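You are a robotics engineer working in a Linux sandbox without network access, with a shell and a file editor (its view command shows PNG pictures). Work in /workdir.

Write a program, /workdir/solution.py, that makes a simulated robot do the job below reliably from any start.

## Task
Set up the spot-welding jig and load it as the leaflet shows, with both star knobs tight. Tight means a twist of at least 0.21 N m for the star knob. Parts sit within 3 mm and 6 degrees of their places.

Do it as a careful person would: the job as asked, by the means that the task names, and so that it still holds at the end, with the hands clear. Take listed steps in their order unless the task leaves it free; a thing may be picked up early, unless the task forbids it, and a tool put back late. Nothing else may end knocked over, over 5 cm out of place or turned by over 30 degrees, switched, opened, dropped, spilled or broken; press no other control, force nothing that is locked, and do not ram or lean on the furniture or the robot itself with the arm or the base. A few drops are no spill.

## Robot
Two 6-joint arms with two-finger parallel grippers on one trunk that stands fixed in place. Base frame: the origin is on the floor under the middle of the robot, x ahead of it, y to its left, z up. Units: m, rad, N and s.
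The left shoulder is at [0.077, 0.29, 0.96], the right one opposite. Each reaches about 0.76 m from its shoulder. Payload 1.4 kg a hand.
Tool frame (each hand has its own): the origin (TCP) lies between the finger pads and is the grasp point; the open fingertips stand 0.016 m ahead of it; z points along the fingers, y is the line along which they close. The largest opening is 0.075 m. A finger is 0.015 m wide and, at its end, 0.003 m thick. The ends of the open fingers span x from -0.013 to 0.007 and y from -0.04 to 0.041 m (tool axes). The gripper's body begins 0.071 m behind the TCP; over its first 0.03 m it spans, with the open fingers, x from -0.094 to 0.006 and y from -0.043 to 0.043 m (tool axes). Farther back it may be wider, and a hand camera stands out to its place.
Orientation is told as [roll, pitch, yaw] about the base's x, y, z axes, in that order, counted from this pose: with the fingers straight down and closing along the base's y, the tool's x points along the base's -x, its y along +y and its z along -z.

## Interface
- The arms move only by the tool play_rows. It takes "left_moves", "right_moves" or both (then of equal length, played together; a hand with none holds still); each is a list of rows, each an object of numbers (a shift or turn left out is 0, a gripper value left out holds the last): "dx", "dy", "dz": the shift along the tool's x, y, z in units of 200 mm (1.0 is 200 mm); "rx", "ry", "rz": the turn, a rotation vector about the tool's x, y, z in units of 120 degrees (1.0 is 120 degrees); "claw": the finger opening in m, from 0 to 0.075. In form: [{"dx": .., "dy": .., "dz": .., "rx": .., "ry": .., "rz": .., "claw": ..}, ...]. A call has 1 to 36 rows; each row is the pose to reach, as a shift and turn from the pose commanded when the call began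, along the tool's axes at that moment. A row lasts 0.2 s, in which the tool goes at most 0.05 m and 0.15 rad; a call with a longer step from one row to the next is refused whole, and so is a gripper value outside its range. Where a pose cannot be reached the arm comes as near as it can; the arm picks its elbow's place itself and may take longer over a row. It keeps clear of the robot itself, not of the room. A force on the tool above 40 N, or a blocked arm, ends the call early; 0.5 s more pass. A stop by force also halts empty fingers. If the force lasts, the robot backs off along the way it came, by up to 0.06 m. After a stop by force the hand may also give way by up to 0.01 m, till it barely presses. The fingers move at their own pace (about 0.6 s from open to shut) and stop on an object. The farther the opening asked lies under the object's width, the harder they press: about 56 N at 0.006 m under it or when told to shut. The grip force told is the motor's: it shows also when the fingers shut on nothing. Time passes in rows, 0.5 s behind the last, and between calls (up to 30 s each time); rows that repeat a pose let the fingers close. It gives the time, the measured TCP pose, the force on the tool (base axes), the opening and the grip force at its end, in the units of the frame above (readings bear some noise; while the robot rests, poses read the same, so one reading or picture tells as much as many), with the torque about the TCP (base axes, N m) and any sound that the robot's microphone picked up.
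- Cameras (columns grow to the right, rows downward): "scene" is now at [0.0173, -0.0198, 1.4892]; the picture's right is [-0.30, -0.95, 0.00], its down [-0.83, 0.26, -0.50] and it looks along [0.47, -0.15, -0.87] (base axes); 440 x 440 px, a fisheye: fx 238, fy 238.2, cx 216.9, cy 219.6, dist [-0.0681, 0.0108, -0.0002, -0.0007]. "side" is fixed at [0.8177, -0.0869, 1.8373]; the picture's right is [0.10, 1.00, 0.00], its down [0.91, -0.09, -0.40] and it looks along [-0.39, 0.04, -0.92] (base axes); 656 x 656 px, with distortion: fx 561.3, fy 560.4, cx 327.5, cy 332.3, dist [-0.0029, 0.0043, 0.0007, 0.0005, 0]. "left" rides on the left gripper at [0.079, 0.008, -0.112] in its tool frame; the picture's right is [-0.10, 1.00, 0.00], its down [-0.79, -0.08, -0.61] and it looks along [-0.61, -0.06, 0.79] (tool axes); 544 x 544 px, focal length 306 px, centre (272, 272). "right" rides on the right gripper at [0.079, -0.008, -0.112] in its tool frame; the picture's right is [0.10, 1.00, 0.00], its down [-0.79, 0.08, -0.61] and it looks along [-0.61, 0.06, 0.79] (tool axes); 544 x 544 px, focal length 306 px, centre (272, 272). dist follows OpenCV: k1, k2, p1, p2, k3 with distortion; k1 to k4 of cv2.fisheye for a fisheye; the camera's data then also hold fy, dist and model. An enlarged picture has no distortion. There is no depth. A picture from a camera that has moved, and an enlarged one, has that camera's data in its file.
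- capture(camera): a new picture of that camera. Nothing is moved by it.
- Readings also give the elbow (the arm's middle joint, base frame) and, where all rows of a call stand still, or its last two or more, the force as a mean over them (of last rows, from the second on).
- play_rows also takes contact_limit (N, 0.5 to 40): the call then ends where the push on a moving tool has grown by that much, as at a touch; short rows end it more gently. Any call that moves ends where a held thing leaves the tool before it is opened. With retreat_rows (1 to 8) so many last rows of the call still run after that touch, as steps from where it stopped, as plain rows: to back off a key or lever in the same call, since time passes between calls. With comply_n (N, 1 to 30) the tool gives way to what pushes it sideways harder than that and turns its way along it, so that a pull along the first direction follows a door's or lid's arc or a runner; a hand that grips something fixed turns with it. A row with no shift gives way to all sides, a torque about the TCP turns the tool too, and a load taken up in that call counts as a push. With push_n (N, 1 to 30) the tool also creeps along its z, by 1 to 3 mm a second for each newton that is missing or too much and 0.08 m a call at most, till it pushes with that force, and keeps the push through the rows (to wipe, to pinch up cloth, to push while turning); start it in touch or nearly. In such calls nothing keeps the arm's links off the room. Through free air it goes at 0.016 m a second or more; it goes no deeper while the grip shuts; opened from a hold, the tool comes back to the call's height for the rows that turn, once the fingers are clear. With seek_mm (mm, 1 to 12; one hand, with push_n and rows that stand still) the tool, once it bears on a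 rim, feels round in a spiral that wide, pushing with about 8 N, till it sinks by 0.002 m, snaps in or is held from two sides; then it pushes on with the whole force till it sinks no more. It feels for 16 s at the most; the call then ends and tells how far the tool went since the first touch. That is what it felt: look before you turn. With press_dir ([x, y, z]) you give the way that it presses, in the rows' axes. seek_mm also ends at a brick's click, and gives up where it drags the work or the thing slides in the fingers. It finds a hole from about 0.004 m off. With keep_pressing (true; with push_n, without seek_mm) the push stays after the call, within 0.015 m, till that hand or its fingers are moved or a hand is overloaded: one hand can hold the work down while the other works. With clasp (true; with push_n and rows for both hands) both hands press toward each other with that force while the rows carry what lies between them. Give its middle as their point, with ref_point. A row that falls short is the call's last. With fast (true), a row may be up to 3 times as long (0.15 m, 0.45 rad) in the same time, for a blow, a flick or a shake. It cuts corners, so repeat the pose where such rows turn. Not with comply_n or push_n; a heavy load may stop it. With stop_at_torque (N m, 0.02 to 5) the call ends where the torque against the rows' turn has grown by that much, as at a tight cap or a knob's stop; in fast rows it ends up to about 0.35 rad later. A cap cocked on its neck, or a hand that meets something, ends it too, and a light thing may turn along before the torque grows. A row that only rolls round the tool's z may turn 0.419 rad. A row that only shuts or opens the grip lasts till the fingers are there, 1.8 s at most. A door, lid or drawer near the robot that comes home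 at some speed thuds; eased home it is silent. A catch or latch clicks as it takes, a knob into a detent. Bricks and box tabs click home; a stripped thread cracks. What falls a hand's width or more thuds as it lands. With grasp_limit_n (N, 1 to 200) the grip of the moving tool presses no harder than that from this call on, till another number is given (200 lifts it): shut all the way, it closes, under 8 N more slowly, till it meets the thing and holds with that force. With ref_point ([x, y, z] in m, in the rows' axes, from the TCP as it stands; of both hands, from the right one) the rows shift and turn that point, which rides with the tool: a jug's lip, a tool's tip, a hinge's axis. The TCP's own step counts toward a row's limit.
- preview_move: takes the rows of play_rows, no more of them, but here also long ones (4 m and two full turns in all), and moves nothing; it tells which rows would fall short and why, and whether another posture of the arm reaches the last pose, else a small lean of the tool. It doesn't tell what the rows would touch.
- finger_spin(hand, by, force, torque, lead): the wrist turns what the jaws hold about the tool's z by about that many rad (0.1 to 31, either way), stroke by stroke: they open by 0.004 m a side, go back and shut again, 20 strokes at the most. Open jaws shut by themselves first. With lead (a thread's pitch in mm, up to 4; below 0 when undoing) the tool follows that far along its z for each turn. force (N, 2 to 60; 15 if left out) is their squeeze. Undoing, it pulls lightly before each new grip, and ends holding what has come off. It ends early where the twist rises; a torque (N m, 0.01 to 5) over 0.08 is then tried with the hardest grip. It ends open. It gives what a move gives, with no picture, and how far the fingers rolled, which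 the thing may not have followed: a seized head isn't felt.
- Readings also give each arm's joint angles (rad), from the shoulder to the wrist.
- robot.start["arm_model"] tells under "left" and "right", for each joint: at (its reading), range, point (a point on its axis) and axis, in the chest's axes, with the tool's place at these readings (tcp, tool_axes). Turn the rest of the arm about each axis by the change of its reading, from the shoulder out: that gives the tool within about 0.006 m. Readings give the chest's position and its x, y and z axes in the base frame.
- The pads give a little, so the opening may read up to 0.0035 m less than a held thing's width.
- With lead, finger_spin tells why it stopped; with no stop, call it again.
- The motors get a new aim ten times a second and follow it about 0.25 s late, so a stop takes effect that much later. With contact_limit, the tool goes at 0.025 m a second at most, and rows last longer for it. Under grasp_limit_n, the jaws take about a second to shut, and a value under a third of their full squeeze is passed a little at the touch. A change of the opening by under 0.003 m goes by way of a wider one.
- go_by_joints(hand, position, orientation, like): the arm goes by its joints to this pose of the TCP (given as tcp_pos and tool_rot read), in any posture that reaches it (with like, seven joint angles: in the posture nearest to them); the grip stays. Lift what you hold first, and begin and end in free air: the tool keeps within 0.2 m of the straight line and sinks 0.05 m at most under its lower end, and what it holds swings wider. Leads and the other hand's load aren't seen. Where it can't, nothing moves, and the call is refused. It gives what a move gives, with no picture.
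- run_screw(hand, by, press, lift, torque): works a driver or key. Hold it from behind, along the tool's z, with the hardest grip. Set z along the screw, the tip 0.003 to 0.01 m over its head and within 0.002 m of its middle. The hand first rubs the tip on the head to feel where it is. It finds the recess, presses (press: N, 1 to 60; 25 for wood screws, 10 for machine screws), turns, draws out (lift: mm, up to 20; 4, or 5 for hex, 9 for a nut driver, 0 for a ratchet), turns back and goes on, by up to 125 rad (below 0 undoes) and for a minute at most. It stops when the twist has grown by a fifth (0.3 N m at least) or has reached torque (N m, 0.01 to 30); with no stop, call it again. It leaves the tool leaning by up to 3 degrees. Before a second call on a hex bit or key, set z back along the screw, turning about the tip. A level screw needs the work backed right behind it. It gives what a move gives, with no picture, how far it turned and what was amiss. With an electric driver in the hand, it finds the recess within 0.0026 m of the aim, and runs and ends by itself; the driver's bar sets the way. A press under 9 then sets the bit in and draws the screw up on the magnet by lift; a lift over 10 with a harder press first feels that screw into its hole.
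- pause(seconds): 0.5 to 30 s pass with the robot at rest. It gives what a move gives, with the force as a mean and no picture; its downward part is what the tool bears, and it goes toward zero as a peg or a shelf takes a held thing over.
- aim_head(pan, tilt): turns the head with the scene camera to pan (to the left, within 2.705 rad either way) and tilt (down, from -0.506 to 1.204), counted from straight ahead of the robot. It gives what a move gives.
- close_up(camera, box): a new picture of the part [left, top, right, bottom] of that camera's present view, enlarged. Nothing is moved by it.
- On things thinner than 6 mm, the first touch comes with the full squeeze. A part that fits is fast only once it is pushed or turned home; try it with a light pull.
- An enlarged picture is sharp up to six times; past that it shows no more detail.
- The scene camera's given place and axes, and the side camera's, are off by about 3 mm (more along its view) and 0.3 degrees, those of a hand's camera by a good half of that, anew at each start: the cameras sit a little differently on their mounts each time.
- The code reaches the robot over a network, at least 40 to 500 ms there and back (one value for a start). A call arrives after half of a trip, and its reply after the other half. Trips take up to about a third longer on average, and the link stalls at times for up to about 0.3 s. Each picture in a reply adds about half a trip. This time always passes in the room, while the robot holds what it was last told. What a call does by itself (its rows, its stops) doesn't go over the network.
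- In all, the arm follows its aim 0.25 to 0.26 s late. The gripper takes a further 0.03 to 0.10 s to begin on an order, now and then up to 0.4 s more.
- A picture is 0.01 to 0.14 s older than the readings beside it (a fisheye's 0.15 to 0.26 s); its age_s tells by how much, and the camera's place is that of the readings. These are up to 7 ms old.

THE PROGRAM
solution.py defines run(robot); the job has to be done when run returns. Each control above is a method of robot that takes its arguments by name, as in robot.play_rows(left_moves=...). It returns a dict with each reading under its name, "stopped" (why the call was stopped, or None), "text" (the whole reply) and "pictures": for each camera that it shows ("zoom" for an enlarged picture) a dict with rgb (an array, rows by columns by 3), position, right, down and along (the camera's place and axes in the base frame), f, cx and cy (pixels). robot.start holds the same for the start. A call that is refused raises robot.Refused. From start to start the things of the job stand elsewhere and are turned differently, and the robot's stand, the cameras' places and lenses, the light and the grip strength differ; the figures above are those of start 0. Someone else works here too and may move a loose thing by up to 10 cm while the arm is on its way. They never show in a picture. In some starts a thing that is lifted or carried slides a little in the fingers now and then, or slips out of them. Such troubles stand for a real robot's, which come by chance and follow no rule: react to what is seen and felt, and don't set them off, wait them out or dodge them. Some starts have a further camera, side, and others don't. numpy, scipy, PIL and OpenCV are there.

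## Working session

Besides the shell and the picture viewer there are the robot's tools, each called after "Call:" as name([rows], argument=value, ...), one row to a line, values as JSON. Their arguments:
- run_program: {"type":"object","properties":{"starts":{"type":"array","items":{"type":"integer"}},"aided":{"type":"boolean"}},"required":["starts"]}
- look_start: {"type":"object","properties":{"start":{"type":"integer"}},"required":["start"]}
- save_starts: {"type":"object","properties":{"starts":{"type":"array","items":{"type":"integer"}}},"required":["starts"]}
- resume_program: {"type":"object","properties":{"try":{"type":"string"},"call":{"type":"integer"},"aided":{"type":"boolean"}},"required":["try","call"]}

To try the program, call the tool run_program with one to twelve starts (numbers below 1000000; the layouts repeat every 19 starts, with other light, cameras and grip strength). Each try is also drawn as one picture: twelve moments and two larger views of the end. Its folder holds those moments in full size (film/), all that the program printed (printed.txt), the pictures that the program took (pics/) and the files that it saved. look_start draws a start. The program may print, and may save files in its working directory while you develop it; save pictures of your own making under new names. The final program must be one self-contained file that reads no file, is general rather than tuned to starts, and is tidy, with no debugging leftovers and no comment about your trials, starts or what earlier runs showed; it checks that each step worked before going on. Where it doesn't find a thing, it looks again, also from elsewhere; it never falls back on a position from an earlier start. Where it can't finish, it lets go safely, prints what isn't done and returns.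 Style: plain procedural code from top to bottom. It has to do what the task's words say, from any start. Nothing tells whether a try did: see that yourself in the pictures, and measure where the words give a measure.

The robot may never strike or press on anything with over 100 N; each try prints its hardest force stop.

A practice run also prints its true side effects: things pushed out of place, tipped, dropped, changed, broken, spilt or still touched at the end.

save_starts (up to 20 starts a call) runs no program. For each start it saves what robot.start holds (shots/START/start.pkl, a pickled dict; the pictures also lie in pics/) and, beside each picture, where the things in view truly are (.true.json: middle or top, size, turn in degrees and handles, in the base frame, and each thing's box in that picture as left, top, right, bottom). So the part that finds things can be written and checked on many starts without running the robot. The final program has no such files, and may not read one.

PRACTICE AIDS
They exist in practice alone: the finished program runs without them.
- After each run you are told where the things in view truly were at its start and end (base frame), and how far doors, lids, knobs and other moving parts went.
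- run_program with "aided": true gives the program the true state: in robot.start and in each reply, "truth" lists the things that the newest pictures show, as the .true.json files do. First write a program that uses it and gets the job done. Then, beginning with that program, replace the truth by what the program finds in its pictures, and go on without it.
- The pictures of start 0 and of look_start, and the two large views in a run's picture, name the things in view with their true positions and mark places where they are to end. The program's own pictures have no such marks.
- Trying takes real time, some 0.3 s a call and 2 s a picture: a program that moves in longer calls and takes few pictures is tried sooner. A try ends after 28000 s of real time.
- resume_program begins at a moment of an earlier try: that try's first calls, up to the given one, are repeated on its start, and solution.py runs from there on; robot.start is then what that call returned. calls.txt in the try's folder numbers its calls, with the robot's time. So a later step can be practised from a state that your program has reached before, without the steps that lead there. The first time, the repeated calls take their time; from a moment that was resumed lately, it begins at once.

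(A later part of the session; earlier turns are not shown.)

```bash
cd /workdir; cat src/p3_vision.py src/p4_arm.py
```

```text
# ---------------------------------------------------------------- fitting shapes to pictures

def camera_pose(picture):
    axes = np.array([picture["right"], picture["down"], picture["along"]]).T
    return frame(picture["position"], rot(rotvec(axes)))


def make_view(picture, pose, hidden=()):
    """A picture with its camera's pose and the solids that block its view."""
    image = np.sqrt(picture["rgb"].astype(np.float32) + 8) * 16
    return Record(T=pose, f=picture["f"], centre=np.array([picture["cx"], picture["cy"]]) - 0.5,
                  rgb=picture["rgb"], image=image, soft=cv2.GaussianBlur(image, (0, 0), 0.8),
                  size=np.array(image.shape[1::-1]), hidden=list(hidden), maps={})


def project(view, points):
    q = apply(inv(view.T), points)
    return view.f * q[..., :2] / np.maximum(q[..., 2:], 1e-3) + view.centre


def on_level(view, pixels, z):
    """Where the rays through these pixels meet the level z."""
    rays = np.c_[(pixels - view.centre) / view.f, np.ones(len(pixels))] @ view.T[:3, :3].T
    return view.T[:3, 3] + rays * ((z - view.T[2, 3]) / np.minimum(rays[:, 2], -0.05))[:, None]


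def placed(solids, T):
    return [faces @ inv(T) for faces in solids]


def blocked(points, eye, solids, margin):
    hidden = np.zeros(len(points), bool)
    for faces in solids:
        a = points @ faces[:, :3].T + faces[:, 3] - margin
        b = faces[:, :3] @ eye + faces[:, 3] - margin
        near = np.flatnonzero(~(a[:, b > 0] > 0).any(1))
        a = a[near]
        t = a / np.where(np.abs(a - b) < 1e-12, 1e-12, a - b)
        hidden[near] |= np.where(a > 0, t, 0).max(1) < np.where(b > 0, t, 1).min(1)
    return hidden


def in_sight(sh, T, view, points, hidden):
    """Which of these points of the shape the view shows."""
    world = apply(T, points)
    pixels = project(view, world)
    seen = ((pixels > 3) & (pixels < view.size - 4)).all(1)
    seen[seen] = ~blocked(points[seen], apply(inv(T), view.T[:3, 3]), sh.solids, -0.3 * MM)
    seen[seen] = ~blocked(world[seen], view.T[:3, 3], hidden, -0.3 * MM)
    seen[seen] = ~blocked(world[seen], view.T[:3, 3], view.hidden, 0.5 * MM)
    return seen


def outline(sh, T, view, hidden=()):
    """The edge points of the shape that the view shows, in the shape's own frame."""
    eye = apply(inv(T), view.T[:3, 3])
    edges = [sh.edges]
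    for x, y, r, z0, z1 in sh.rods:
        d = eye[:2] / MM - (x, y)
        for side in (-1, 1) if norm(d) > 1.2 * r else ():
            a = np.arctan2(d[1], d[0]) + side * np.arccos(r / norm(d))
            p = (x + r * np.cos(a), y + r * np.sin(a))
            edges.append(line((*p, z0), (*p, z1), 2) * np.r_[[MM] * 3, [1] * 7])
    edges = np.vstack(edges)
    edges = edges[((eye - edges[:, :3]) * edges[:, 7:]).sum(1) >= 0]
    return edges[in_sight(sh, T, view, edges[:, :3], hidden)]


def doubt(across, height, tilt, yaw):
    """Standard errors of a pose, from mm and degrees."""
    return np.array([across * MM, across * MM, height * MM, tilt * DEG, tilt * DEG, yaw * DEG])


def edge_maps(view, shrink):
    """How near each pixel of the shrunk picture is to an edge, for eight directions."""
    if shrink not in view.maps:
        size = np.rint(view.size / shrink).astype(int).tolist()
        image = cv2.GaussianBlur(cv2.resize(view.image, size, interpolation=cv2.INTER_AREA), (0, 0), 0.7)
        gx, gy = cv2.Sobel(image, cv2.CV_32F, 1, 0) / 8, cv2.Sobel(image, cv2.CV_32F, 0, 1) / 8
        xx, xy, yy = (cv2.transform(g, np.full((1, 3), 1 / 3)) for g in (gx * gx, gx * gy, gy * gy))
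        angles = np.arange(8) * np.pi / 8
        maps = np.array([np.sqrt(np.abs(xx * c * c + xy * (2 * c * s) + yy * s * s))
                         for c, s in zip(np.cos(angles).tolist(), np.sin(angles).tolist())])
        maps = np.maximum(maps - np.roll(maps, 4, 0), 0)
        maps = [cv2.GaussianBlur(m / (m + 4), (0, 0), 0.8) for m in maps]
        view.maps[shrink] = np.pad([m - 0.6 * cv2.blur(m, (15, 15)) for m in maps], ((0, 0), (1, 1), (1, 1)))
    return view.maps[shrink]


def match(edges, poses, view, shrink, most=200):
    """For each pose, how well the edges lie on edges of the picture."""
    if len(edges) < 8:
        return np.zeros(len(poses))
    edges = edges[np.linspace(0, len(edges) - 1, min(most, len(edges))).astype(int)].astype(np.float32)
    maps = edge_maps(view, shrink)
    A = (inv(view.T) @ poses).astype(np.float32)
    q, d = ((A[:, :3, :3].reshape(-1, 3) @ e.T).reshape(len(A), 3, -1) for e in (edges[:, :3], edges[:, 3:6]))
    q += A[:, :3, 3:]
    u, v = q[:, 0] / q[:, 2], q[:, 1] / q[:, 2]
    way = np.rint(np.arctan2(d[:, 0] - u * d[:, 2], v * d[:, 2] - d[:, 1]) * (8 / np.pi)).astype(int) % 8
    col, row = (((w * view.f + (c + 0.5)) * ((n - 2) / size) + 1).clip(0, n - 1).astype(int)
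                for w, c, n, size in zip((u, v), view.centre.tolist(), maps.shape[:0:-1], view.size.tolist()))
    return maps[way, row, col].mean(1)


def tint(sh, poses, view, colour, hidden):
    """For each pose, how much of the shape's face has its colour; the first pose tells what shows."""
    skin = sh.skin[in_sight(sh, poses[0], view, sh.skin, hidden)]
    col, row = np.rint(project(view, apply(poses, skin))).clip(0, view.size - 1).astype(int).transpose(2, 0, 1)
    return colour[row, col].sum(1) / (len(skin) + 0.1)


def search(sh, T, view, pivot, sigma, shrinks, hidden=(), tries=1500, colour=None):
    """The best matching pose near T, found coarse to fine; sigma is its doubt about the pivot."""
    sigma = np.maximum(sigma, 1e-7)
    best, spread, found = np.zeros((1, 6)), 1.0, T
    for shrink in shrinks:
        steps = np.vstack([best, best[RANDOM.integers(len(best), size=tries)]
                           + RANDOM.normal(size=(tries, 6)) * sigma * spread])
        poses = pivot @ nudge(steps) @ (inv(pivot) @ T)
        score = match(outline(sh, found, view, hidden), poses, view, shrink)
        if colour is not None:
            score = score + 0.4 * tint(sh, poses, view, colour, hidden)
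        order = np.argsort(0.001 * ((steps / sigma) ** 2).sum(1) - score)[:15]
        best, found, spread = steps[order], poses[order[0]], spread * 0.4
    return found, score[order[0]]


def edge_candidates(view, pixels, normals, dark, reach):
    """Offsets along the normals at which the picture has edges, and their weights."""
    steps = np.arange(-reach - 2, reach + 2.01, 0.5)
    across = np.c_[normals[:, 1], -normals[:, 0]]
    profile = 0
    for aside in (-1.5, 0, 1.5):
        q = ((pixels + aside * across)[:, None] + steps[:, None] * normals[:, None]).astype(np.float32)
        profile = profile + cv2.remap(view.soft, q[..., 0], q[..., 1], cv2.INTER_CUBIC,
                                      borderMode=cv2.BORDER_REPLICATE) / 3
    slope = (profile[:, 3:] - profile[:, :-3]) / 1.5
    g = np.sqrt((slope ** 2).mean(2)) * np.where(slope.mean(2) * dark[:, None] < 0, 0.4, 1)
    left, mid, right = g[:, :-2], g[:, 1:-1], g[:, 2:]
    peak = (mid >= left) & (mid > right)
    where = steps[1:-4] + 0.75 + peak * 0.25 * (right - left) / np.maximum(2 * mid - left - right, 1e-6)
    return where, peak * mid ** 2 / (mid ** 2 + 4) * mid / (g.max(1, keepdims=True) + 1e-6)


def refine(items, T, views, pivot, sigma, start=None, hidden=(), reaches=(5, 3, 2)):
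    """Fits a rigid group of (shape, place in the group) to the views' edges; T is the prior pose."""
    sigma = np.maximum(sigma, 1e-7)
    fit = Record(T=T if start is None else start, share=0.0, count=0, info=np.zeros((6, 6)))
    for reach in reaches:
        rows = []
        for i, (sh, place) in enumerate(items):
            pose = fit.T @ place
            others = [s for j, (o, p) in enumerate(items) if j != i for s in placed(o.solids, fit.T @ p)]
            for view in views:
                edges = outline(sh, pose, view, others + list(hidden))
                if len(edges) == 0:
                    continue
                points = apply(pose, edges[:, :3])
                pixels = project(view, points)
                along = unit(project(view, points + 1e-4 * edges[:, 3:6] @ pose[:3, :3].T) - pixels)
                normals = np.c_[-along[:, 1], along[:, 0]]
                q = apply(inv(view.T), points)
                a = np.c_[normals, -(normals * q[:, :2]).sum(1) / q[:, 2]] * view.f / q[:, 2:]
                a = a @ view.T[:3, :3].T @ pivot[:3, :3]
                rows.append((np.c_[a, np.cross(apply(inv(pivot), points), a)],
                             *edge_candidates(view, pixels, normals, edges[:, 6], reach)))
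        if not rows:
            break
        J, where, weight = (np.vstack(column) for column in zip(*rows))
        so_far = offset(inv(pivot) @ fit.T @ inv(T) @ pivot, np.eye(4))
        step = np.zeros(6)
        for width in np.geomspace(0.6 * reach, max(0.7, 0.25 * reach), 5):
            w = weight * np.exp(-0.5 * ((where - (J @ step)[:, None]) / width) ** 2)
            trust = w.sum(1) / (w.sum(1) + 0.15)
            target = (w * where).sum(1) / (w.sum(1) + 1e-9)
            weighted = J.T * trust / (2 * max(width, 0.8)) ** 2
            fit.info = weighted @ J
            step = np.linalg.solve(fit.info + np.diag(sigma ** -2.0), weighted @ target - so_far / sigma ** 2)
        fit.T = pivot @ nudge(step) @ inv(pivot) @ fit.T
        fit.share, fit.count = float((trust > 0.45).mean()), len(J)
    return fit


# ---------------------------------------------------------------- the arms
# Joints, alike for both arms: swing, shoulder, elbow, wrist pitch, wrist yaw, roll.

DOWN = frame(R=np.diag([-1.0, 1.0, -1.0]))
FRICTION = np.array([2.5, 11, 2.5, 2.5, 5, 4]) * 1e-3
BACK_OFF = np.array([13, 32, 18, 18, 19, 18]) * 1e-3


def make_arm(name, start):
    """Link lengths and joint ranges, taken from the robot's own description."""
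    model = start["arm_model"][name]
    side = 1 if name == "left" else -1
    points = np.array(model["point"])[[0, 1, 3, 4, 5, 6]] + start["chest position"]
    at, limits = np.array(model["at"])[[0, 1, 3, 4, 5, 6]], np.array(model["range"])[[0, 1, 3, 4, 5, 6]]
    axis = np.array(model["axis"][5])
    wrist = points[4] - axis * ((points[4] - points[5]) @ axis)
    upper, fore = points[2] - points[1], points[3] - points[2]
    rise = [np.arctan2(v[2], v @ np.cross(model["axis"][1], Z)) for v in (upper, fore)]
    tcp = np.array(model["tool_axes"]) @ (np.array(model["tcp"]) + start["chest position"] - wrist)
    limits = np.sort((limits - [[0], [0], [0], [0], [np.pi / 2], [0]]) * [[-side], [1], [1], [1], [side], [side]])
    arm = Record(name=name, side=side, base=np.r_[points[0, :2], points[1, 2]], tcp=tcp, limits=limits,
                 links=(norm(points[1, :2] - points[0, :2]), norm(upper), norm(fore), norm(wrist - points[3])),
                 bend=at[2] - rise[0] + rise[1], errors=np.zeros(len(ERROR_SIGMA)), sightings=[],
                 parked=False, lead=np.zeros(6), sag=np.zeros(6))
    arm.aim = reading(arm)
    arm.mount = inv(arm.aim) @ camera_pose(start["pictures"][name])
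    return arm


def forward(arm, q):
    q = np.asarray(q, float)
    rises = (0 * q[..., 0], np.pi / 2 - q[..., 1], np.pi / 2 + arm.bend - q[..., 1:3].sum(-1),
             np.pi / 2 - q[..., 1:4].sum(-1))
    out = sum(length * np.cos(a) for length, a in zip(arm.links, rises))
    up = sum(length * np.sin(a) for length, a in zip(arm.links, rises))
    return (frame(arm.base) @ turn(Z, q[..., 0]) @ frame(np.stack([out, 0 * out, up], -1))
            @ turn(Y, q[..., 1:4].sum(-1) - np.pi) @ turn(X, q[..., 4]) @ turn(Z, q[..., 5]) @ DOWN @ frame(arm.tcp))


def solve(arm, T):
    """Joint angles for tool poses, and how far they stay from the arm's limits (below 0: out of reach)."""
    wrist = T[..., :3, 3] - T[..., :3, :3] @ arm.tcp - arm.base
    swing = np.arctan2(wrist[..., 1], wrist[..., 0])
    c, s = np.cos(swing), np.sin(swing)
    zx, zy, zz = (T[..., i, 2] for i in range(3))
    pitch = np.arctan2(-(c * zx + s * zy), -zz)
    yaw = np.arcsin(np.clip(c * zy - s * zx, -1, 1))
    roll = np.arctan2(s * T[..., 0, 0] - c * T[..., 1, 0], c * T[..., 1, 1] - s * T[..., 0, 1])
    stub, upper, fore, last = arm.links
    out = norm(wrist[..., :2]) - stub + last * np.sin(pitch)
    up = wrist[..., 2] + last * np.cos(pitch)
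    span = np.hypot(out, up)
    fold = np.arccos(np.clip((span ** 2 - upper ** 2 - fore ** 2) / (2 * upper * fore), -1, 1))
    shoulder = np.pi / 2 - np.arctan2(up, out) - np.arctan2(fore * np.sin(fold), upper + fore * np.cos(fold))
    q = np.stack([swing, shoulder, fold + arm.bend, pitch + np.pi - shoulder - fold - arm.bend, yaw, roll], -1)
    slack = np.minimum(q - arm.limits[:, 0], arm.limits[:, 1] - q).min(-1)
    return q, np.minimum(slack, (upper + fore - span) * 10)


def tool_pose(position, yaw, pitch):
    """Fingers closing level; pitch leans them away from the camera's side."""
    return frame(position) @ turn(Z, yaw) @ turn(Y, -np.asarray(pitch)) @ DOWN


def reading(arm):
    R = Rotation.from_euler("xyz", job.reply[arm.name + "_tool_rot"]).as_matrix()
    return frame(job.reply[arm.name + "_tcp_pos"], R) @ DOWN


def finger_gap(arm):
    return job.reply[arm.name + "_finger_gap"]


# What the readings miss: joint offsets, sag under gravity, the arm's seat, the camera's mount.
ERROR_SIGMA = np.r_[10, 10, 8, 50, 30, 50, 6, 4, 10, 6, 15, 5, 7, 5, 12, 0.1, [1.2] * 3, [3] * 3] * 1e-3


def joint_errors(q, errors):
    upper, fore, hand = np.sin(q[..., 1]), np.sin(q[..., 1:3].sum(-1) - 0.24), np.sin(q[..., 1:4].sum(-1))
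    sag = np.stack([0 * upper, (upper + 0.7 * fore - 1.3) * errors[6], (fore - 0.9) * errors[7],
                    hand * errors[8], np.sin(q[..., 4]) * errors[9], 0 * upper], -1)
    return errors[:6] + sag


def seat(arm, errors):
    return frame(arm.base) @ nudge(errors[10:16]) @ frame(-arm.base)


def true_pose(arm, q, errors):
    return seat(arm, errors) @ forward(arm, q + joint_errors(q, errors))


def where(arm):
    """The tool's true pose, as well as the calibration tells it."""
    return true_pose(arm, joints_now(arm), arm.errors)


def joints_for(arm, T):
    """The joint readings at which the tool truly has this pose, and the slack of solve."""
    q, slack = solve(arm, inv(seat(arm, arm.errors)) @ T)
    q = q - joint_errors(q, arm.errors)
    return q, np.minimum(slack, np.minimum(q - arm.limits[:, 0], arm.limits[:, 1] - q).min(-1))


def mount(arm, errors):
    return frame(errors[16:19]) @ arm.mount @ frame(R=rot(errors[19:22]))


def call(name, **arguments):
    reply = getattr(job.robot, name)(**arguments)
    if "time" in reply and "left_tcp_pos" in reply:
        job.reply = reply
    return reply


def play(arm, joints, claw=None, **options):
    """Runs the arm through these joint angles, one row each; False if it was stopped."""
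    arm.parked = False
    poses = forward(arm, np.clip(joints, arm.limits[:, 0] + 0.004, arm.limits[:, 1] - 0.004))
    for first in range(0, len(poses), 36):
        chunk = poses[first:first + 36]
        steps = offset(inv(arm.aim) @ chunk, np.eye(4)) / np.r_[[0.2] * 3, [120 * DEG] * 3]
        rows = [dict(zip(("dx", "dy", "dz", "rx", "ry", "rz"), step.tolist())) for step in steps]
        for row in rows if claw is not None else ():
            row["claw"] = float(claw)
        reply = call("play_rows", **{arm.name + "_moves": rows}, **options)
        arm.aim = reading(arm) if reply["stopped"] else chunk[-1]
        if reply["stopped"]:
            return False
    return True


def aimed(arm):
    return solve(arm, arm.aim)[0]


def joints_now(arm):
    return solve(arm, reading(arm))[0]


def joint_path(arm, start, end, step=0.04, angle=0.125):
    """Joint angles along a straight joint move, each pose near enough to the one before."""
    fine = np.linspace(start, end, 41)
    poses = forward(arm, fine)
    d = offset(poses[1:], poses[:-1])
    way = np.r_[0, np.cumsum(np.maximum(norm(d[:, :3]) / step, norm(d[:, 3:]) / angle) + 1e-6)]
    stops = np.linspace(0, way[-1], int(np.ceil(way[-1])) + 1)[1:]
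    return list(np.stack([np.interp(stops, way, column) for column in fine.T], -1))


def upright_path(arm, T, start, end, step):
    """Joint angles that carry the tool from one height over the pose T to another."""
    heights = np.linspace(start, end, int(abs(end - start) / step) + 2)[1:]
    return list(joints_for(arm, frame(heights[:, None] * Z) @ T)[0] + arm.lead + arm.sag)


def run_in(arm, T, start):
    """Joint angles that bring each joint to T from the side that it leaves when the tool sinks.

    So friction holds each joint back by a known amount, which the aim makes up for.
    """
    q, above = joints_for(arm, np.array([T, lifted(T, 3 * MM)]))[0]
    arm.lead = FRICTION * np.sign(q - above)
    path = [q + arm.lead + arm.sag + (above - q - BACK_OFF * np.sign(q - above)) * share
            for share in (1, 0.55, 0.25, 0.08, 0)]
    return joint_path(arm, start, path[0], 0.015, 0.08) + path


def settle(arm, T, tolerance, tries=3):
    """Brings the tool to rest at T, and learns from each miss how the load pulls the arm off."""
    for _ in range(tries):
        path = run_in(arm, T, aimed(arm))
        if not play(arm, path + path[-1:]):
            return False
        miss = offset(T, where(arm))
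        arm.sag = (arm.sag + 0.5 * (joints_for(arm, T)[0] - joints_now(arm))).clip(-0.04, 0.04)
        if max(norm(miss[:2]), abs(miss[2]) / 2) < tolerance:
            break
    return True


def set_fingers(arm, gap, rows=4):
    return play(arm, [aimed(arm)] * rows, claw=gap)


def hand_view(arm):
    """A picture from the hand's camera, placed by the calibration."""
    picture = call("capture", camera=arm.name)["pictures"][arm.name]
    q = solve(arm, camera_pose(picture) @ inv(arm.mount))[0]
    tool = true_pose(arm, q, arm.errors)
    view = make_view(picture, tool @ mount(arm, arm.errors), placed(gripper_solids(finger_gap(arm)), tool))
    view.q, view.tool = q, tool
    return view


def note_sighting(arm, view, fit):
    """Keeps where the camera truly was, going by a fit of the jig about the tool's point."""
    spread = np.linalg.inv(fit.info + np.eye(6)) / 2 + np.diag(doubt(0.5, 0.5, 0.09, 0.09) ** 2)
    arm.sightings.append((view.q, job.plate @ inv(fit.T) @ view.T, np.linalg.inv(np.linalg.cholesky(spread))))


def calibrate(arm):
    """Fits the arm's errors to its sightings of the jig."""
    q, cameras, weights = (np.array(column) for column in zip(*arm.sightings))

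    def misfit(errors):
        d = offset(true_pose(arm, q, errors) @ mount(arm, errors) @ inv(arm.mount), cameras @ inv(arm.mount))
        return (weights @ d[..., None])[..., 0]

    for _ in range(3):
        r = misfit(arm.errors)
        trust = np.minimum(1, 5 / (norm(r)[:, None] + 1e-9)) ** 0.5
        J = np.array([(trust * (misfit(arm.errors + d) - r)).ravel() for d in np.diag(ERROR_SIGMA * 1e-3)]).T * 1e3
        gradient = J.T @ (trust * r).ravel() + arm.errors / ERROR_SIGMA
        arm.errors = arm.errors - ERROR_SIGMA * np.linalg.solve(J.T @ J + np.eye(len(gradient)), gradient)
```

```bash
cd /workdir; cat src/p5_survey.py src/p6_plan.py
```

```text
# ---------------------------------------------------------------- finding the things on the table

COUNTS = {"holder": 1, "panel": 1, "channel": 2, "strap": 2, "gold": 4, "copper": 2, "black": 2, "knob": 2}
ON_SIDE = turn(Y, np.pi / 2)
RESTS = {kind: [np.eye(4)] + [ON_SIDE] * (kind in POSTS) for kind in COUNTS}
CELL = 2 * MM
MAP_SIZE = np.array([500, 1000])
MAP_CORNER = np.array([0.0, -1.0])
TALL = 0.3


def stitched(tiles, f=700.0, size=(1700, 440)):
    """One picture from enlarged parts of a view, which differ in exposure."""
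    total, weights = np.zeros(size[::-1] + (3,), np.float32), np.full(size[::-1] + (1,), 1e-9, np.float32)
    for tile in tiles:
        s = f / tile["f"]
        M = np.c_[np.eye(2) * s, (np.array(size) - 1) / 2 - s * (np.array([tile["cx"], tile["cy"]]) - 0.5)]
        image = cv2.warpAffine(tile["rgb"].astype(np.float32), M, size, None, cv2.INTER_CUBIC, cv2.BORDER_REPLICATE)
        weight = cv2.warpAffine(np.float32(np.outer(*map(np.hanning, tile["rgb"].shape[:2]))), M, size)[..., None]
        both = (np.minimum(weight, weights) > 1e-4)[..., 0]
        if both.any():
            image *= np.median((total[both] / weights[both] + 1) / (image[both].clip(0) + 1), 0)
        total, weights = total + image * weight, weights + weight
    return {"rgb": (total / weights).clip(0, 255), "f": f, "cx": size[0] / 2, "cy": size[1] / 2}


def overview():
    """The head's view of the whole table, with both arms out of the way."""
    for arm in job.arms:
        park(arm)
    lens, tiles = job.robot.start["pictures"]["scene"], []
    for middle in (0.3, -0.3, 0.9, -0.9):
        a = np.arctan(middle + np.array([-0.318, 0.318]))
        left, right = (lens["cx"] + lens["f"] * a * np.polyval(np.r_[lens["dist"][::-1], 1], a * a)).tolist()
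        box = [left, lens["cy"] - 25, right, lens["cy"] + 25]
        tiles.append(call("close_up", camera="scene", box=box)["pictures"]["zoom"])
    return make_view(stitched(tiles), job.levelling @ camera_pose(tiles[0]))


def find_plate(view):
    """Finds the jig's plate, and turns the head camera's frame so that the plate is level in it."""
    grid = patch(np.arange(0.3, 0.8, 0.008), np.arange(-0.45, 0.45, 0.008), np.arange(-30, 31, 3) * DEG)
    for height, yaw in [(z, a) for a in (0, 60 * DEG, -60 * DEG) for z in (0.76, 0.72, 0.8)]:
        poses = frame(grid * (1, 1, 0) + Z * height) @ turn(Z, grid[:, 2] + yaw)
        face = PLATE.edges[PLATE.edges[:, 2] == 0]
        score = np.concatenate([match(face, chunk, view, 4, 100) for chunk in np.array_split(poses, 40)])
        found = []
        for _ in range(4):
            best = score.argmax()
            score[norm(grid[:, :2] - grid[best, :2]) < 0.03] = -1
            found.append(search(PLATE, poses[best], view, poses[best], doubt(6, 10, 0, 2), (3, 2, 1, 1)))
        T = max(found, key=lambda pair: pair[1])[0]
        fit = refine([(PLATE, np.eye(4))], T, [view], T, doubt(10, 10, 0.35, 3))
        if fit.share > 0.8:
            job.plate = frame(fit.T[:3, 3]) @ turn(Z, heading(fit.T))
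            job.table = job.plate[2, 3] - PLATE_THICKNESS
            job.levelling = job.plate @ inv(fit.T)
            view.T = job.levelling @ view.T
            return True
    return False


def colour_maps(view):
    """How much each pixel looks like each kind of thing, judged against the table's wood."""
    logs = np.log(cv2.GaussianBlur(view.rgb.astype(np.float32), (0, 0), 0.7) + 12)
    around = apply(job.plate, patch(np.arange(-20, 21), np.arange(-50, 51), 0) * 0.01 - Z * PLATE_THICKNESS)
    col, row = np.rint(project(view, around)).clip(0, view.size - 1).astype(int).T
    warm = logs[row, col][logs[row, col, 0] - logs[row, col, 2] > 0.3]
    logs -= np.median(warm if len(warm) else logs[row, col], 0)
    red, blue, light = logs[..., 0] - logs[..., 1], logs[..., 2] - logs[..., 1], logs[..., 1]
    depth, hue = np.hypot(red, blue), np.arctan2(blue, red) / DEG
    vivid = np.clip((depth - 0.08) / 0.1, 0, 1)
    gold, copper, strap, cool = (vivid * ((hue > a) & (hue < b)) for a, b in ((-150, -54), (-54, -3), (-3, 45), (75, 170)))
    grey = cool * (depth < 0.6)
    dark = (light < -1.1) & (depth < 0.6) & (gold + copper + strap < 0.9)
    return {"wood": (depth < 0.16) & (light > -0.8), "holder": cool - grey, "gold": gold, "copper": copper,
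            "strap": strap * (depth > 0.22), "black": np.maximum(grey * (light < -0.25), dark),
            "knob": np.maximum(grey * (light < 0.05), dark), "panel": grey * (light > -0.6), "channel": grey * (light > -1.3)}


def things(parts):
    return [(PLATE, job.plate)] + [(part.shape, part.T) for part in parts]


def solids_of(items):
    return [faces for sh, T in items for faces in placed(sh.solids, T)]


def centre_of(sh, T):
    return apply(T, Z * sh.middle)


def resting(sh, rest, x, y, yaw, level):
    """The pose of a thing that rests on this level, with its middle over x, y."""
    T = rest @ frame(-Z * sh.middle)
    return frame((x, y, level - apply(T, sh.corners)[:, 2].min())) @ turn(Z, yaw) @ T


def paint(image, pixels, value):
    outer = cv2.convexHull(np.rint(pixels.clip(-5000, 5000) * 8).astype(np.int32))
    cv2.fillConvexPoly(image, outer, value, cv2.LINE_8, 3)


def disc(radius):
    return cv2.getStructuringElement(cv2.MORPH_ELLIPSE, (2 * round(radius) + 1,) * 2)


def silhouettes(view, items, grow):
    mask = np.zeros(view.size[::-1], np.uint8)
    for sh, T in items:
        for hull in sh.hulls:
            paint(mask, project(view, apply(T, hull)), 1)
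    return cv2.dilate(mask, disc(grow))


def cell(points):
    """Row and column of the map's cells under these points."""
    index = np.rint((points[..., :2] - MAP_CORNER) / CELL).clip(0, MAP_SIZE - 1).astype(int)
    return index[..., 0], index[..., 1]


def flattened(view, mask):
    """What the picture's mask tells of each cell of the map, at the table's level."""
    cells = np.float32([(0, 0), (0, 499), (999, 0), (999, 499)])
    pixels = project(view, np.c_[cells[:, ::-1] * CELL + MAP_CORNER, [job.table] * 4])
    M = cv2.getPerspectiveTransform(pixels.astype(np.float32), cells)
    return cv2.warpPerspective(mask.astype(np.uint8), M, (1000, 500), flags=cv2.INTER_NEAREST)


def map_table(view, colours, parts):
    """Maps the table's top, and the heights of whatever isn't one of the known things."""
    wood = cv2.morphologyEx(flattened(view, colours["wood"]), cv2.MORPH_OPEN, disc(2))
    known = flattened(view, silhouettes(view, things(parts), 4))
    labels = cv2.connectedComponents(wood | known)[1]
    top = np.zeros_like(wood)
    paint(top, np.argwhere((labels == labels[cell(job.plate[:3, 3])]) & (wood > 0))[:, ::-1], 1)
    other, inner, middle = 1 - (wood | known), cv2.erode(top, disc(4)), cell(job.plate[:3, 3])[0]
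    other[:middle] &= inner[:middle]
    bulk = cv2.dilate(cv2.morphologyEx(other, cv2.MORPH_OPEN, disc(42)), disc(25)) & other
    bulk = cv2.morphologyEx(bulk, cv2.MORPH_OPEN, disc(12)) & inner
    beside = 1 - cv2.dilate(top, disc(40))
    beside[:top.any(1).argmax()] = 0
    job.top = inner - bulk
    other = cv2.morphologyEx(other & inner, cv2.MORPH_OPEN, disc(3))
    job.strange = np.maximum(other * 0.06, (bulk | beside) * TALL).astype(np.float32)


def examine(kind, T, view, colour, hidden, sigma):
    """Fits one thing near the pose T, and rates the fit from 0 to about 1."""
    sh = SHAPES[kind]
    pivot = frame(centre_of(sh, T))
    T = search(sh, T, view, pivot, sigma, (2, 1, 1), hidden, 200, colour)[0]
    fit = refine([(sh, np.eye(4))], T, [view], pivot, sigma, hidden=hidden, reaches=(2, 2))
    edges = match(outline(sh, fit.T, view, hidden), fit.T[None], view, 1)[0]
    inside = tint(sh, fit.T[None], view, colour, hidden)[0]
    mask = silhouettes(view, [(sh, fit.T)], 2)
    ring = cv2.dilate(mask, disc(3)) > mask
    spill = (colour[ring] > 0.95).sum() / (ring.sum() + 1)
    fit.kind = kind
    fit.rating = (1.5 * edges + 0.5) * fit.share * min(inside + 0.3, 1) * min(fit.count / 50, 1) * (1 - min(2 * spill, 0.3))
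    return fit


def candidates(kind, view, colour, items, most):
    """Fits of this kind of thing at the places where its colour shows and nothing known explains it."""
    sh, hidden = SHAPES[kind], solids_of(items)
    colour = colour * (1 - silhouettes(view, items, 2))
    size, length = np.sort(np.ptp(sh.corners[:, :2], axis=0))
    span = size * view.f / norm(view.T[:3, 3] - job.plate[:3, 3])
    blurred = cv2.GaussianBlur(colour.astype(np.float32), (0, 0), min(0.35 * span, 20))
    peaks = np.argwhere((blurred > 0.2) & (blurred == cv2.dilate(blurred, np.ones((9, 9)))))
    spots = on_level(view, peaks[np.argsort(-blurred[tuple(peaks.T)]), ::-1], job.table + sh.middle)
    shrinks = np.maximum(np.rint(span / 25 * np.array([1.5, 1])), (2, 1)).clip(1, 4).tolist()
    fits, tried = [], []
    for spot in spots[job.top[cell(spots)] > 0]:
        if len(tried) == most or any(norm(spot - other) < 0.4 * size for other in tried):
            continue
        tried.append(spot)
        for rest in RESTS[kind]:
            turns = sh.turns if rest[2, 2] > 0.5 else 1
            level = resting(sh, rest, 0, 0, 0, job.table)[2, 3] + (rest[:3, 2] * sh.middle)[2]
            spot = on_level(view, project(view, spot[None]), level)[0]
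            starts = [search(sh, resting(sh, rest, *spot[:2], yaw, job.table), view, frame(spot),
                             doubt(max(length / MM / 7, 5), 0, 0, 8 * (turns > 0)), shrinks, hidden, 150, colour)
                      for yaw in (np.arange(0, 359 / turns, 20) * DEG if turns else [0])]
            for T, _ in sorted(starts, key=lambda pair: -pair[1])[:4]:
                fits.append(examine(kind, T, view, colour, hidden, doubt(2, 0, 0, 5 * (turns > 0))))
    return fits


def overlaps(fit, part):
    points = apply(fit.T, np.vstack([SHAPES[fit.kind].skin * 0.8, Z * SHAPES[fit.kind].middle]))
    faces = planes(apply(part.T, part.shape.corners))
    return ((points @ faces[:, :3].T + faces[:, 3]).max(1) < MM).mean() > 0.15


def lacking():
    return [kind for kind in COUNTS if sum(part.kind == kind for part in job.parts) < COUNTS[kind]]


def detect(view, colours):
    """Adds to the list of parts those that are lacking and show in this view."""
    for group in (["holder"], ["panel"], ["strap"], ["gold", "copper"], ["black", "knob"], ["channel"]):
        if not set(group) & set(lacking()):
            continue
        fits = [fit for kind in group for fit in candidates(kind, view, colours[kind], things(job.parts), COUNTS[kind] + 4)]
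        new = []
        for fit in sorted(fits, key=lambda fit: -fit.rating):
            if fit.rating > 0.55 and not any(overlaps(fit, part) for part in new):
                new.append(Record(kind=fit.kind, shape=SHAPES[fit.kind], T=fit.T, seated=False, rating=fit.rating))
                if fit.kind in lacking():
                    job.parts.append(new[-1])


def survey():
    """Follows the loose parts in a new overview, finds those that have gone, and maps the table."""
    view = overview()
    colours = colour_maps(view)
    for part in [part for part in job.parts if not part.seated]:
        others = things([other for other in job.parts if other is not part])
        colour = colours[part.kind] * (1 - silhouettes(view, others, 2) * (1 - silhouettes(view, [(part.shape, part.T)], 0)))
        fit = examine(part.kind, part.T, view, colour, solids_of(others), doubt(2, 0, 0, 2 * turnable(part)))
        if fit.rating > 0.7 * part.rating:
            part.T, part.rating = fit.T, fit.rating
        else:
            job.parts.remove(part)
    if lacking():
        map_table(view, colours, job.parts)
        detect(view, colours)
    map_table(view, colours, job.parts)


def turnable(part):
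    """Whether a turn about the upright changes how the part looks."""
    return part.shape.turns > 0 or abs(part.T[2, 2]) < 0.7


# ---------------------------------------------------------------- planning grasps and hops

HOVER = 45 * MM
FINGER_ROOM = 6.5 * MM
PITCHES = (-45, -40, -30, -20, -10, 0, 10, 20, 27, 34, 40, 44, 47, 50, 53, 56)


def finger_skin(gap):
    points = []
    for z in (16.5, 12, 7, 1, -6, -14, -23, -33, -45, -58):
        far, near = -3 - 0.72 * (16.5 - z), min(8 - z / 8, 8.5)
        ys = gap / MM / 2 + np.array([0, 3.5 + max(0, 6 - z) / 3])
        points.append(patch(np.linspace(far, near, int((near - far) / 8) + 2), np.r_[ys, -ys], z))
    return np.vstack(points) * MM


def body_skin(arm, gap):
    half = max(45, gap / MM / 2 + 28)
    rail = patch(np.linspace(-94, 8, 6), np.linspace(-half, half, 6), (-69, -95))
    motor = drum(-44, 0, [(38, -125), (38, -160), (45, -200), (45, -240)], 10)
    camera = apply(arm.mount, patch((-18, 0, 18), (-18, 0, 18), (-45, -28, -10)) * MM)
    return np.vstack([rail * MM, motor * MM, camera])


def map_heights(parts):
    """The heights over the table, widened by several margins."""
    heights = np.zeros(MAP_SIZE, np.float32)
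    hulls = [apply(T, hull) for sh, T in things(parts) for hull in sh.hulls]
    for points in sorted(hulls, key=lambda points: points[:, 2].max()):
        paint(heights, ((points[:, :2] - MAP_CORNER) / CELL)[:, ::-1], points[:, 2].max() - job.table)
    heights = np.maximum(heights, job.strange)
    heights[:80, 410:590] = 2 * TALL
    job.heights = {margin: cv2.dilate(heights, disc(margin / 2)) for margin in (2, 6, 10, 20)}


def clearance(poses, points, margin):
    """For each pose, the least height of these points over what lies within the margin."""
    world = apply(poses.astype(np.float32), points.astype(np.float32))
    return (world[..., 2] - job.heights[margin][cell(world)]).min(-1) - job.table


def tip_depth(pitch):
    return (16.5 * np.cos(pitch) + (6 if pitch > 0 else -3) * np.sin(pitch)) * MM


def grasps_of(kind):
    """Ways to hold a part: the tool's pose on it, the opening, and ways to come at it aslant.

    A part that is taken aslant tips over to the pads as they close.
    """
    if kind in POSTS:
        return [Record(G=tool_pose(Z * 28 * MM, 0, a * DEG) @ frame(-Z * 8 * MM), width=25 * MM, cost=0, slants=[])
                for a in PITCHES + (-120, -110, -90, -70, -60, 70, 90, 110, 120, 130)]
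    faces = {"knob": [(0, 31, 4, 18, 0)], "strap": [(0, 26, 2.5, 12, 14)], "panel": [(0, 26, 4, 19.3, 0)],
             "channel": [(0, 35, 3, 21.6, 20), (16.9, 1.2, 7, 21.6, 42), (-16.9, 1.2, 7, 21.6, 42)]}[kind]
    along = {"knob": (0, -5), "strap": (-12, 12, -30, 30), "panel": (0, -25, 25), "channel": (0, -25, 25, -48, 48)}[kind]
    grasps = []
    for x, (y, width, floor, top, most) in [(x, face) for x in along for face in faces]:
        for pitch, flip in [(a * DEG, flip) for a in PITCHES[2:] for flip in (0, np.pi)[:1 + (kind == "strap")]]:
            height = floor * MM + tip_depth(pitch)
            back = (height - (floor + top) / 2 * MM - 2 * MM) * np.tan(pitch) * np.cos(flip)
            G = tool_pose((x * MM - back, y * MM, height), flip, pitch)
            grasp = Record(G=G, width=width * MM, cost=(width < 5) + (x / 40) ** 2 + abs(x) / 5 * (kind == "knob"), slants=[])
            for a in np.linspace(0, most, 4)[1:] * DEG if most else ():
                low = 2 + 6.5 * np.sin(a)
                span = width * np.cos(a) + (top - low) * np.sin(a)
                for side in (-1, 1):
                    tips = (0, y + side * (span * np.cos(a) - width) / 2, low + span * np.sin(a) / 2)
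                    tip = frame(np.array(tips) * MM) @ turn(X, side * a) @ frame(np.array((0, -y, -floor)) * MM)
                    grasp.slants.append((tip @ G, span * MM, 0.5 + a / (20 * DEG)))
            grasps.append(grasp)
    return grasps


def pose_costs(arm, poses, gap, spare=0.0):
    """How awkward each of these tool poses is; infinite where it is out of reach or touches something."""
    cost = np.full(len(poses), np.inf)
    ok = np.flatnonzero(poses[:, 2, 2] < -0.5)
    slack = np.minimum(*(joints_for(arm, lifted(poses[ok], h))[1] for h in (0, HOVER)))
    ok, slack = ok[slack > 0.02 + spare], slack[slack > 0.02 + spare]
    fingers, body = finger_skin(gap), body_skin(arm, gap)
    for points, margin, least in ((body, 10, 4 * MM), (fingers, 2, 0.8 * MM)):
        free = clearance(poses[ok], points, margin) > least + spare / 10 * (margin > 2)
        ok, slack = ok[free], slack[free]
    cost[ok] = ((np.arccos(-poses[ok, 2, 2].clip(-1, 1)) / (35 * DEG)) ** 2 + 0.04 / slack
                + 1.5 * (clearance(poses[ok], fingers, 6) < 0.8 * MM) + (clearance(poses[ok], body, 20) < 12 * MM))
    return cost


def likenesses(sh):
    """The turns about its own axis that leave a part the same."""
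    return turn(Z, np.arange(sh.turns or 24) * 2 * np.pi / (sh.turns or 24))


def holds(part, places, picking=False, spare=0.0):
    """For each place of the part and each way to hold it: the least cost, and how to have it."""
    poses = places[:, None] @ likenesses(part.shape)
    costs, ways = [], []
    for arm in job.arms:
        for grasp in GRASPS[part.kind]:
            options = [(grasp.G, grasp.width, 0)] + grasp.slants * picking
            level = np.abs((poses @ grasp.G)[..., 2, 1]) < 0.13
            cost = np.full((len(options),) + level.shape, np.inf)
            for i, (G, span, extra) in enumerate(options):
                cost[i][level] = pose_costs(arm, poses[level] @ G, span + 2 * FINGER_ROOM, spare) + extra + grasp.cost / 2
            cost = cost.transpose(1, 0, 2).reshape(len(places), -1)
            costs.append(cost.min(1))
            ways.append((arm, grasp, options, cost.argmin(1)))
    return Record(poses=poses, costs=np.array(costs).T, ways=ways)


def chosen(table, place, way):
    arm, grasp, options, best = table.ways[way]
    option, likeness = divmod(best[place], table.poses.shape[1])
    G, span, _ = options[option]
    return Record(arm=arm, grasp=grasp, T=table.poses[place, likeness], G=G, gap=span + 2 * FINGER_ROOM)


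def free_places(part, most=24):
    """Poses in which the part could be set down on free table, spread over the arms' reach."""
    sh = part.shape
    room = cv2.distanceTransform(job.top & (job.heights[2] == 0), cv2.DIST_L2, 3) * CELL
    grid = patch(np.arange(0.25, 0.6, 0.015), np.arange(-0.6, 0.61, 0.015), job.table)
    grid = grid[(room[cell(grid)] > np.ptp(sh.corners[:, :2], axis=0).min() / 2 + 0.02)
                & (np.min([norm(grid[:, :2] - arm.base[:2]) for arm in job.arms], 0) < 0.52)]
    merit = np.minimum(room[cell(grid)], 0.07) - 0.1 * norm(grid - job.plate[:3, 3])
    places = []
    for _ in range(min(most, len(grid))):
        spot = grid[merit.argmax()]
        merit[norm(grid - spot) < 0.05] -= 1
        for rest in RESTS[part.kind][:1 if part.T[2, 2] > 0.7 else None]:
            turns = sh.turns if rest[2, 2] > 0.5 else 1
            for yaw in np.arange(0, 359 / turns, 30) * DEG if turns else [0]:
                T = resting(sh, rest, *spot[:2], yaw, job.table)
                if room[cell(apply(T, np.vstack([sh.skin, sh.corners])))].min() > 0.018:
                    places.append(T)
    return np.array(places).reshape(-1, 4, 4)


def plan_hop(part, goals, staged):
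    """The first hop of the cheapest way for the part to one of the goals, or None."""
    map_heights(job.parts)
    start = holds(part, part.T[None], picking=True)
    if np.isinf(start.costs).all():
        return None
    map_heights([other for other in job.parts if other is not part])
    tables = [(holds(part, goals), np.zeros(len(goals)))]
    places = free_places(part) if staged else []
    if len(places):
        stage = holds(part, places, spare=0.06)
        onward, ahead = tables[0][0].costs.min(0), np.full(len(places), np.inf)
        for _ in range(3):
            ahead = np.minimum(ahead, (stage.costs + onward).min(1) + 3 + 2 * norm(places[:, :3, 3] - job.plate[:3, 3]))
            onward = np.minimum(onward, (stage.costs + ahead[:, None]).min(0))
        tables.append((stage, ahead))
    totals = [start.costs[0] + table.costs + ahead[:, None] for table, ahead in tables]
    best = int(np.argmin([total.min() for total in totals]))
    place, way = np.unravel_index(totals[best].argmin(), totals[best].shape)
    if np.isinf(totals[best].min()):
        return None
    return Record(part=part, pick=chosen(start, 0, way), put=chosen(tables[best][0], place, way),
                  goal=place if best == 0 else None, cost=totals[best].min())


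GRASPS = {kind: grasps_of(kind) for kind in COUNTS if kind != "holder"}
```

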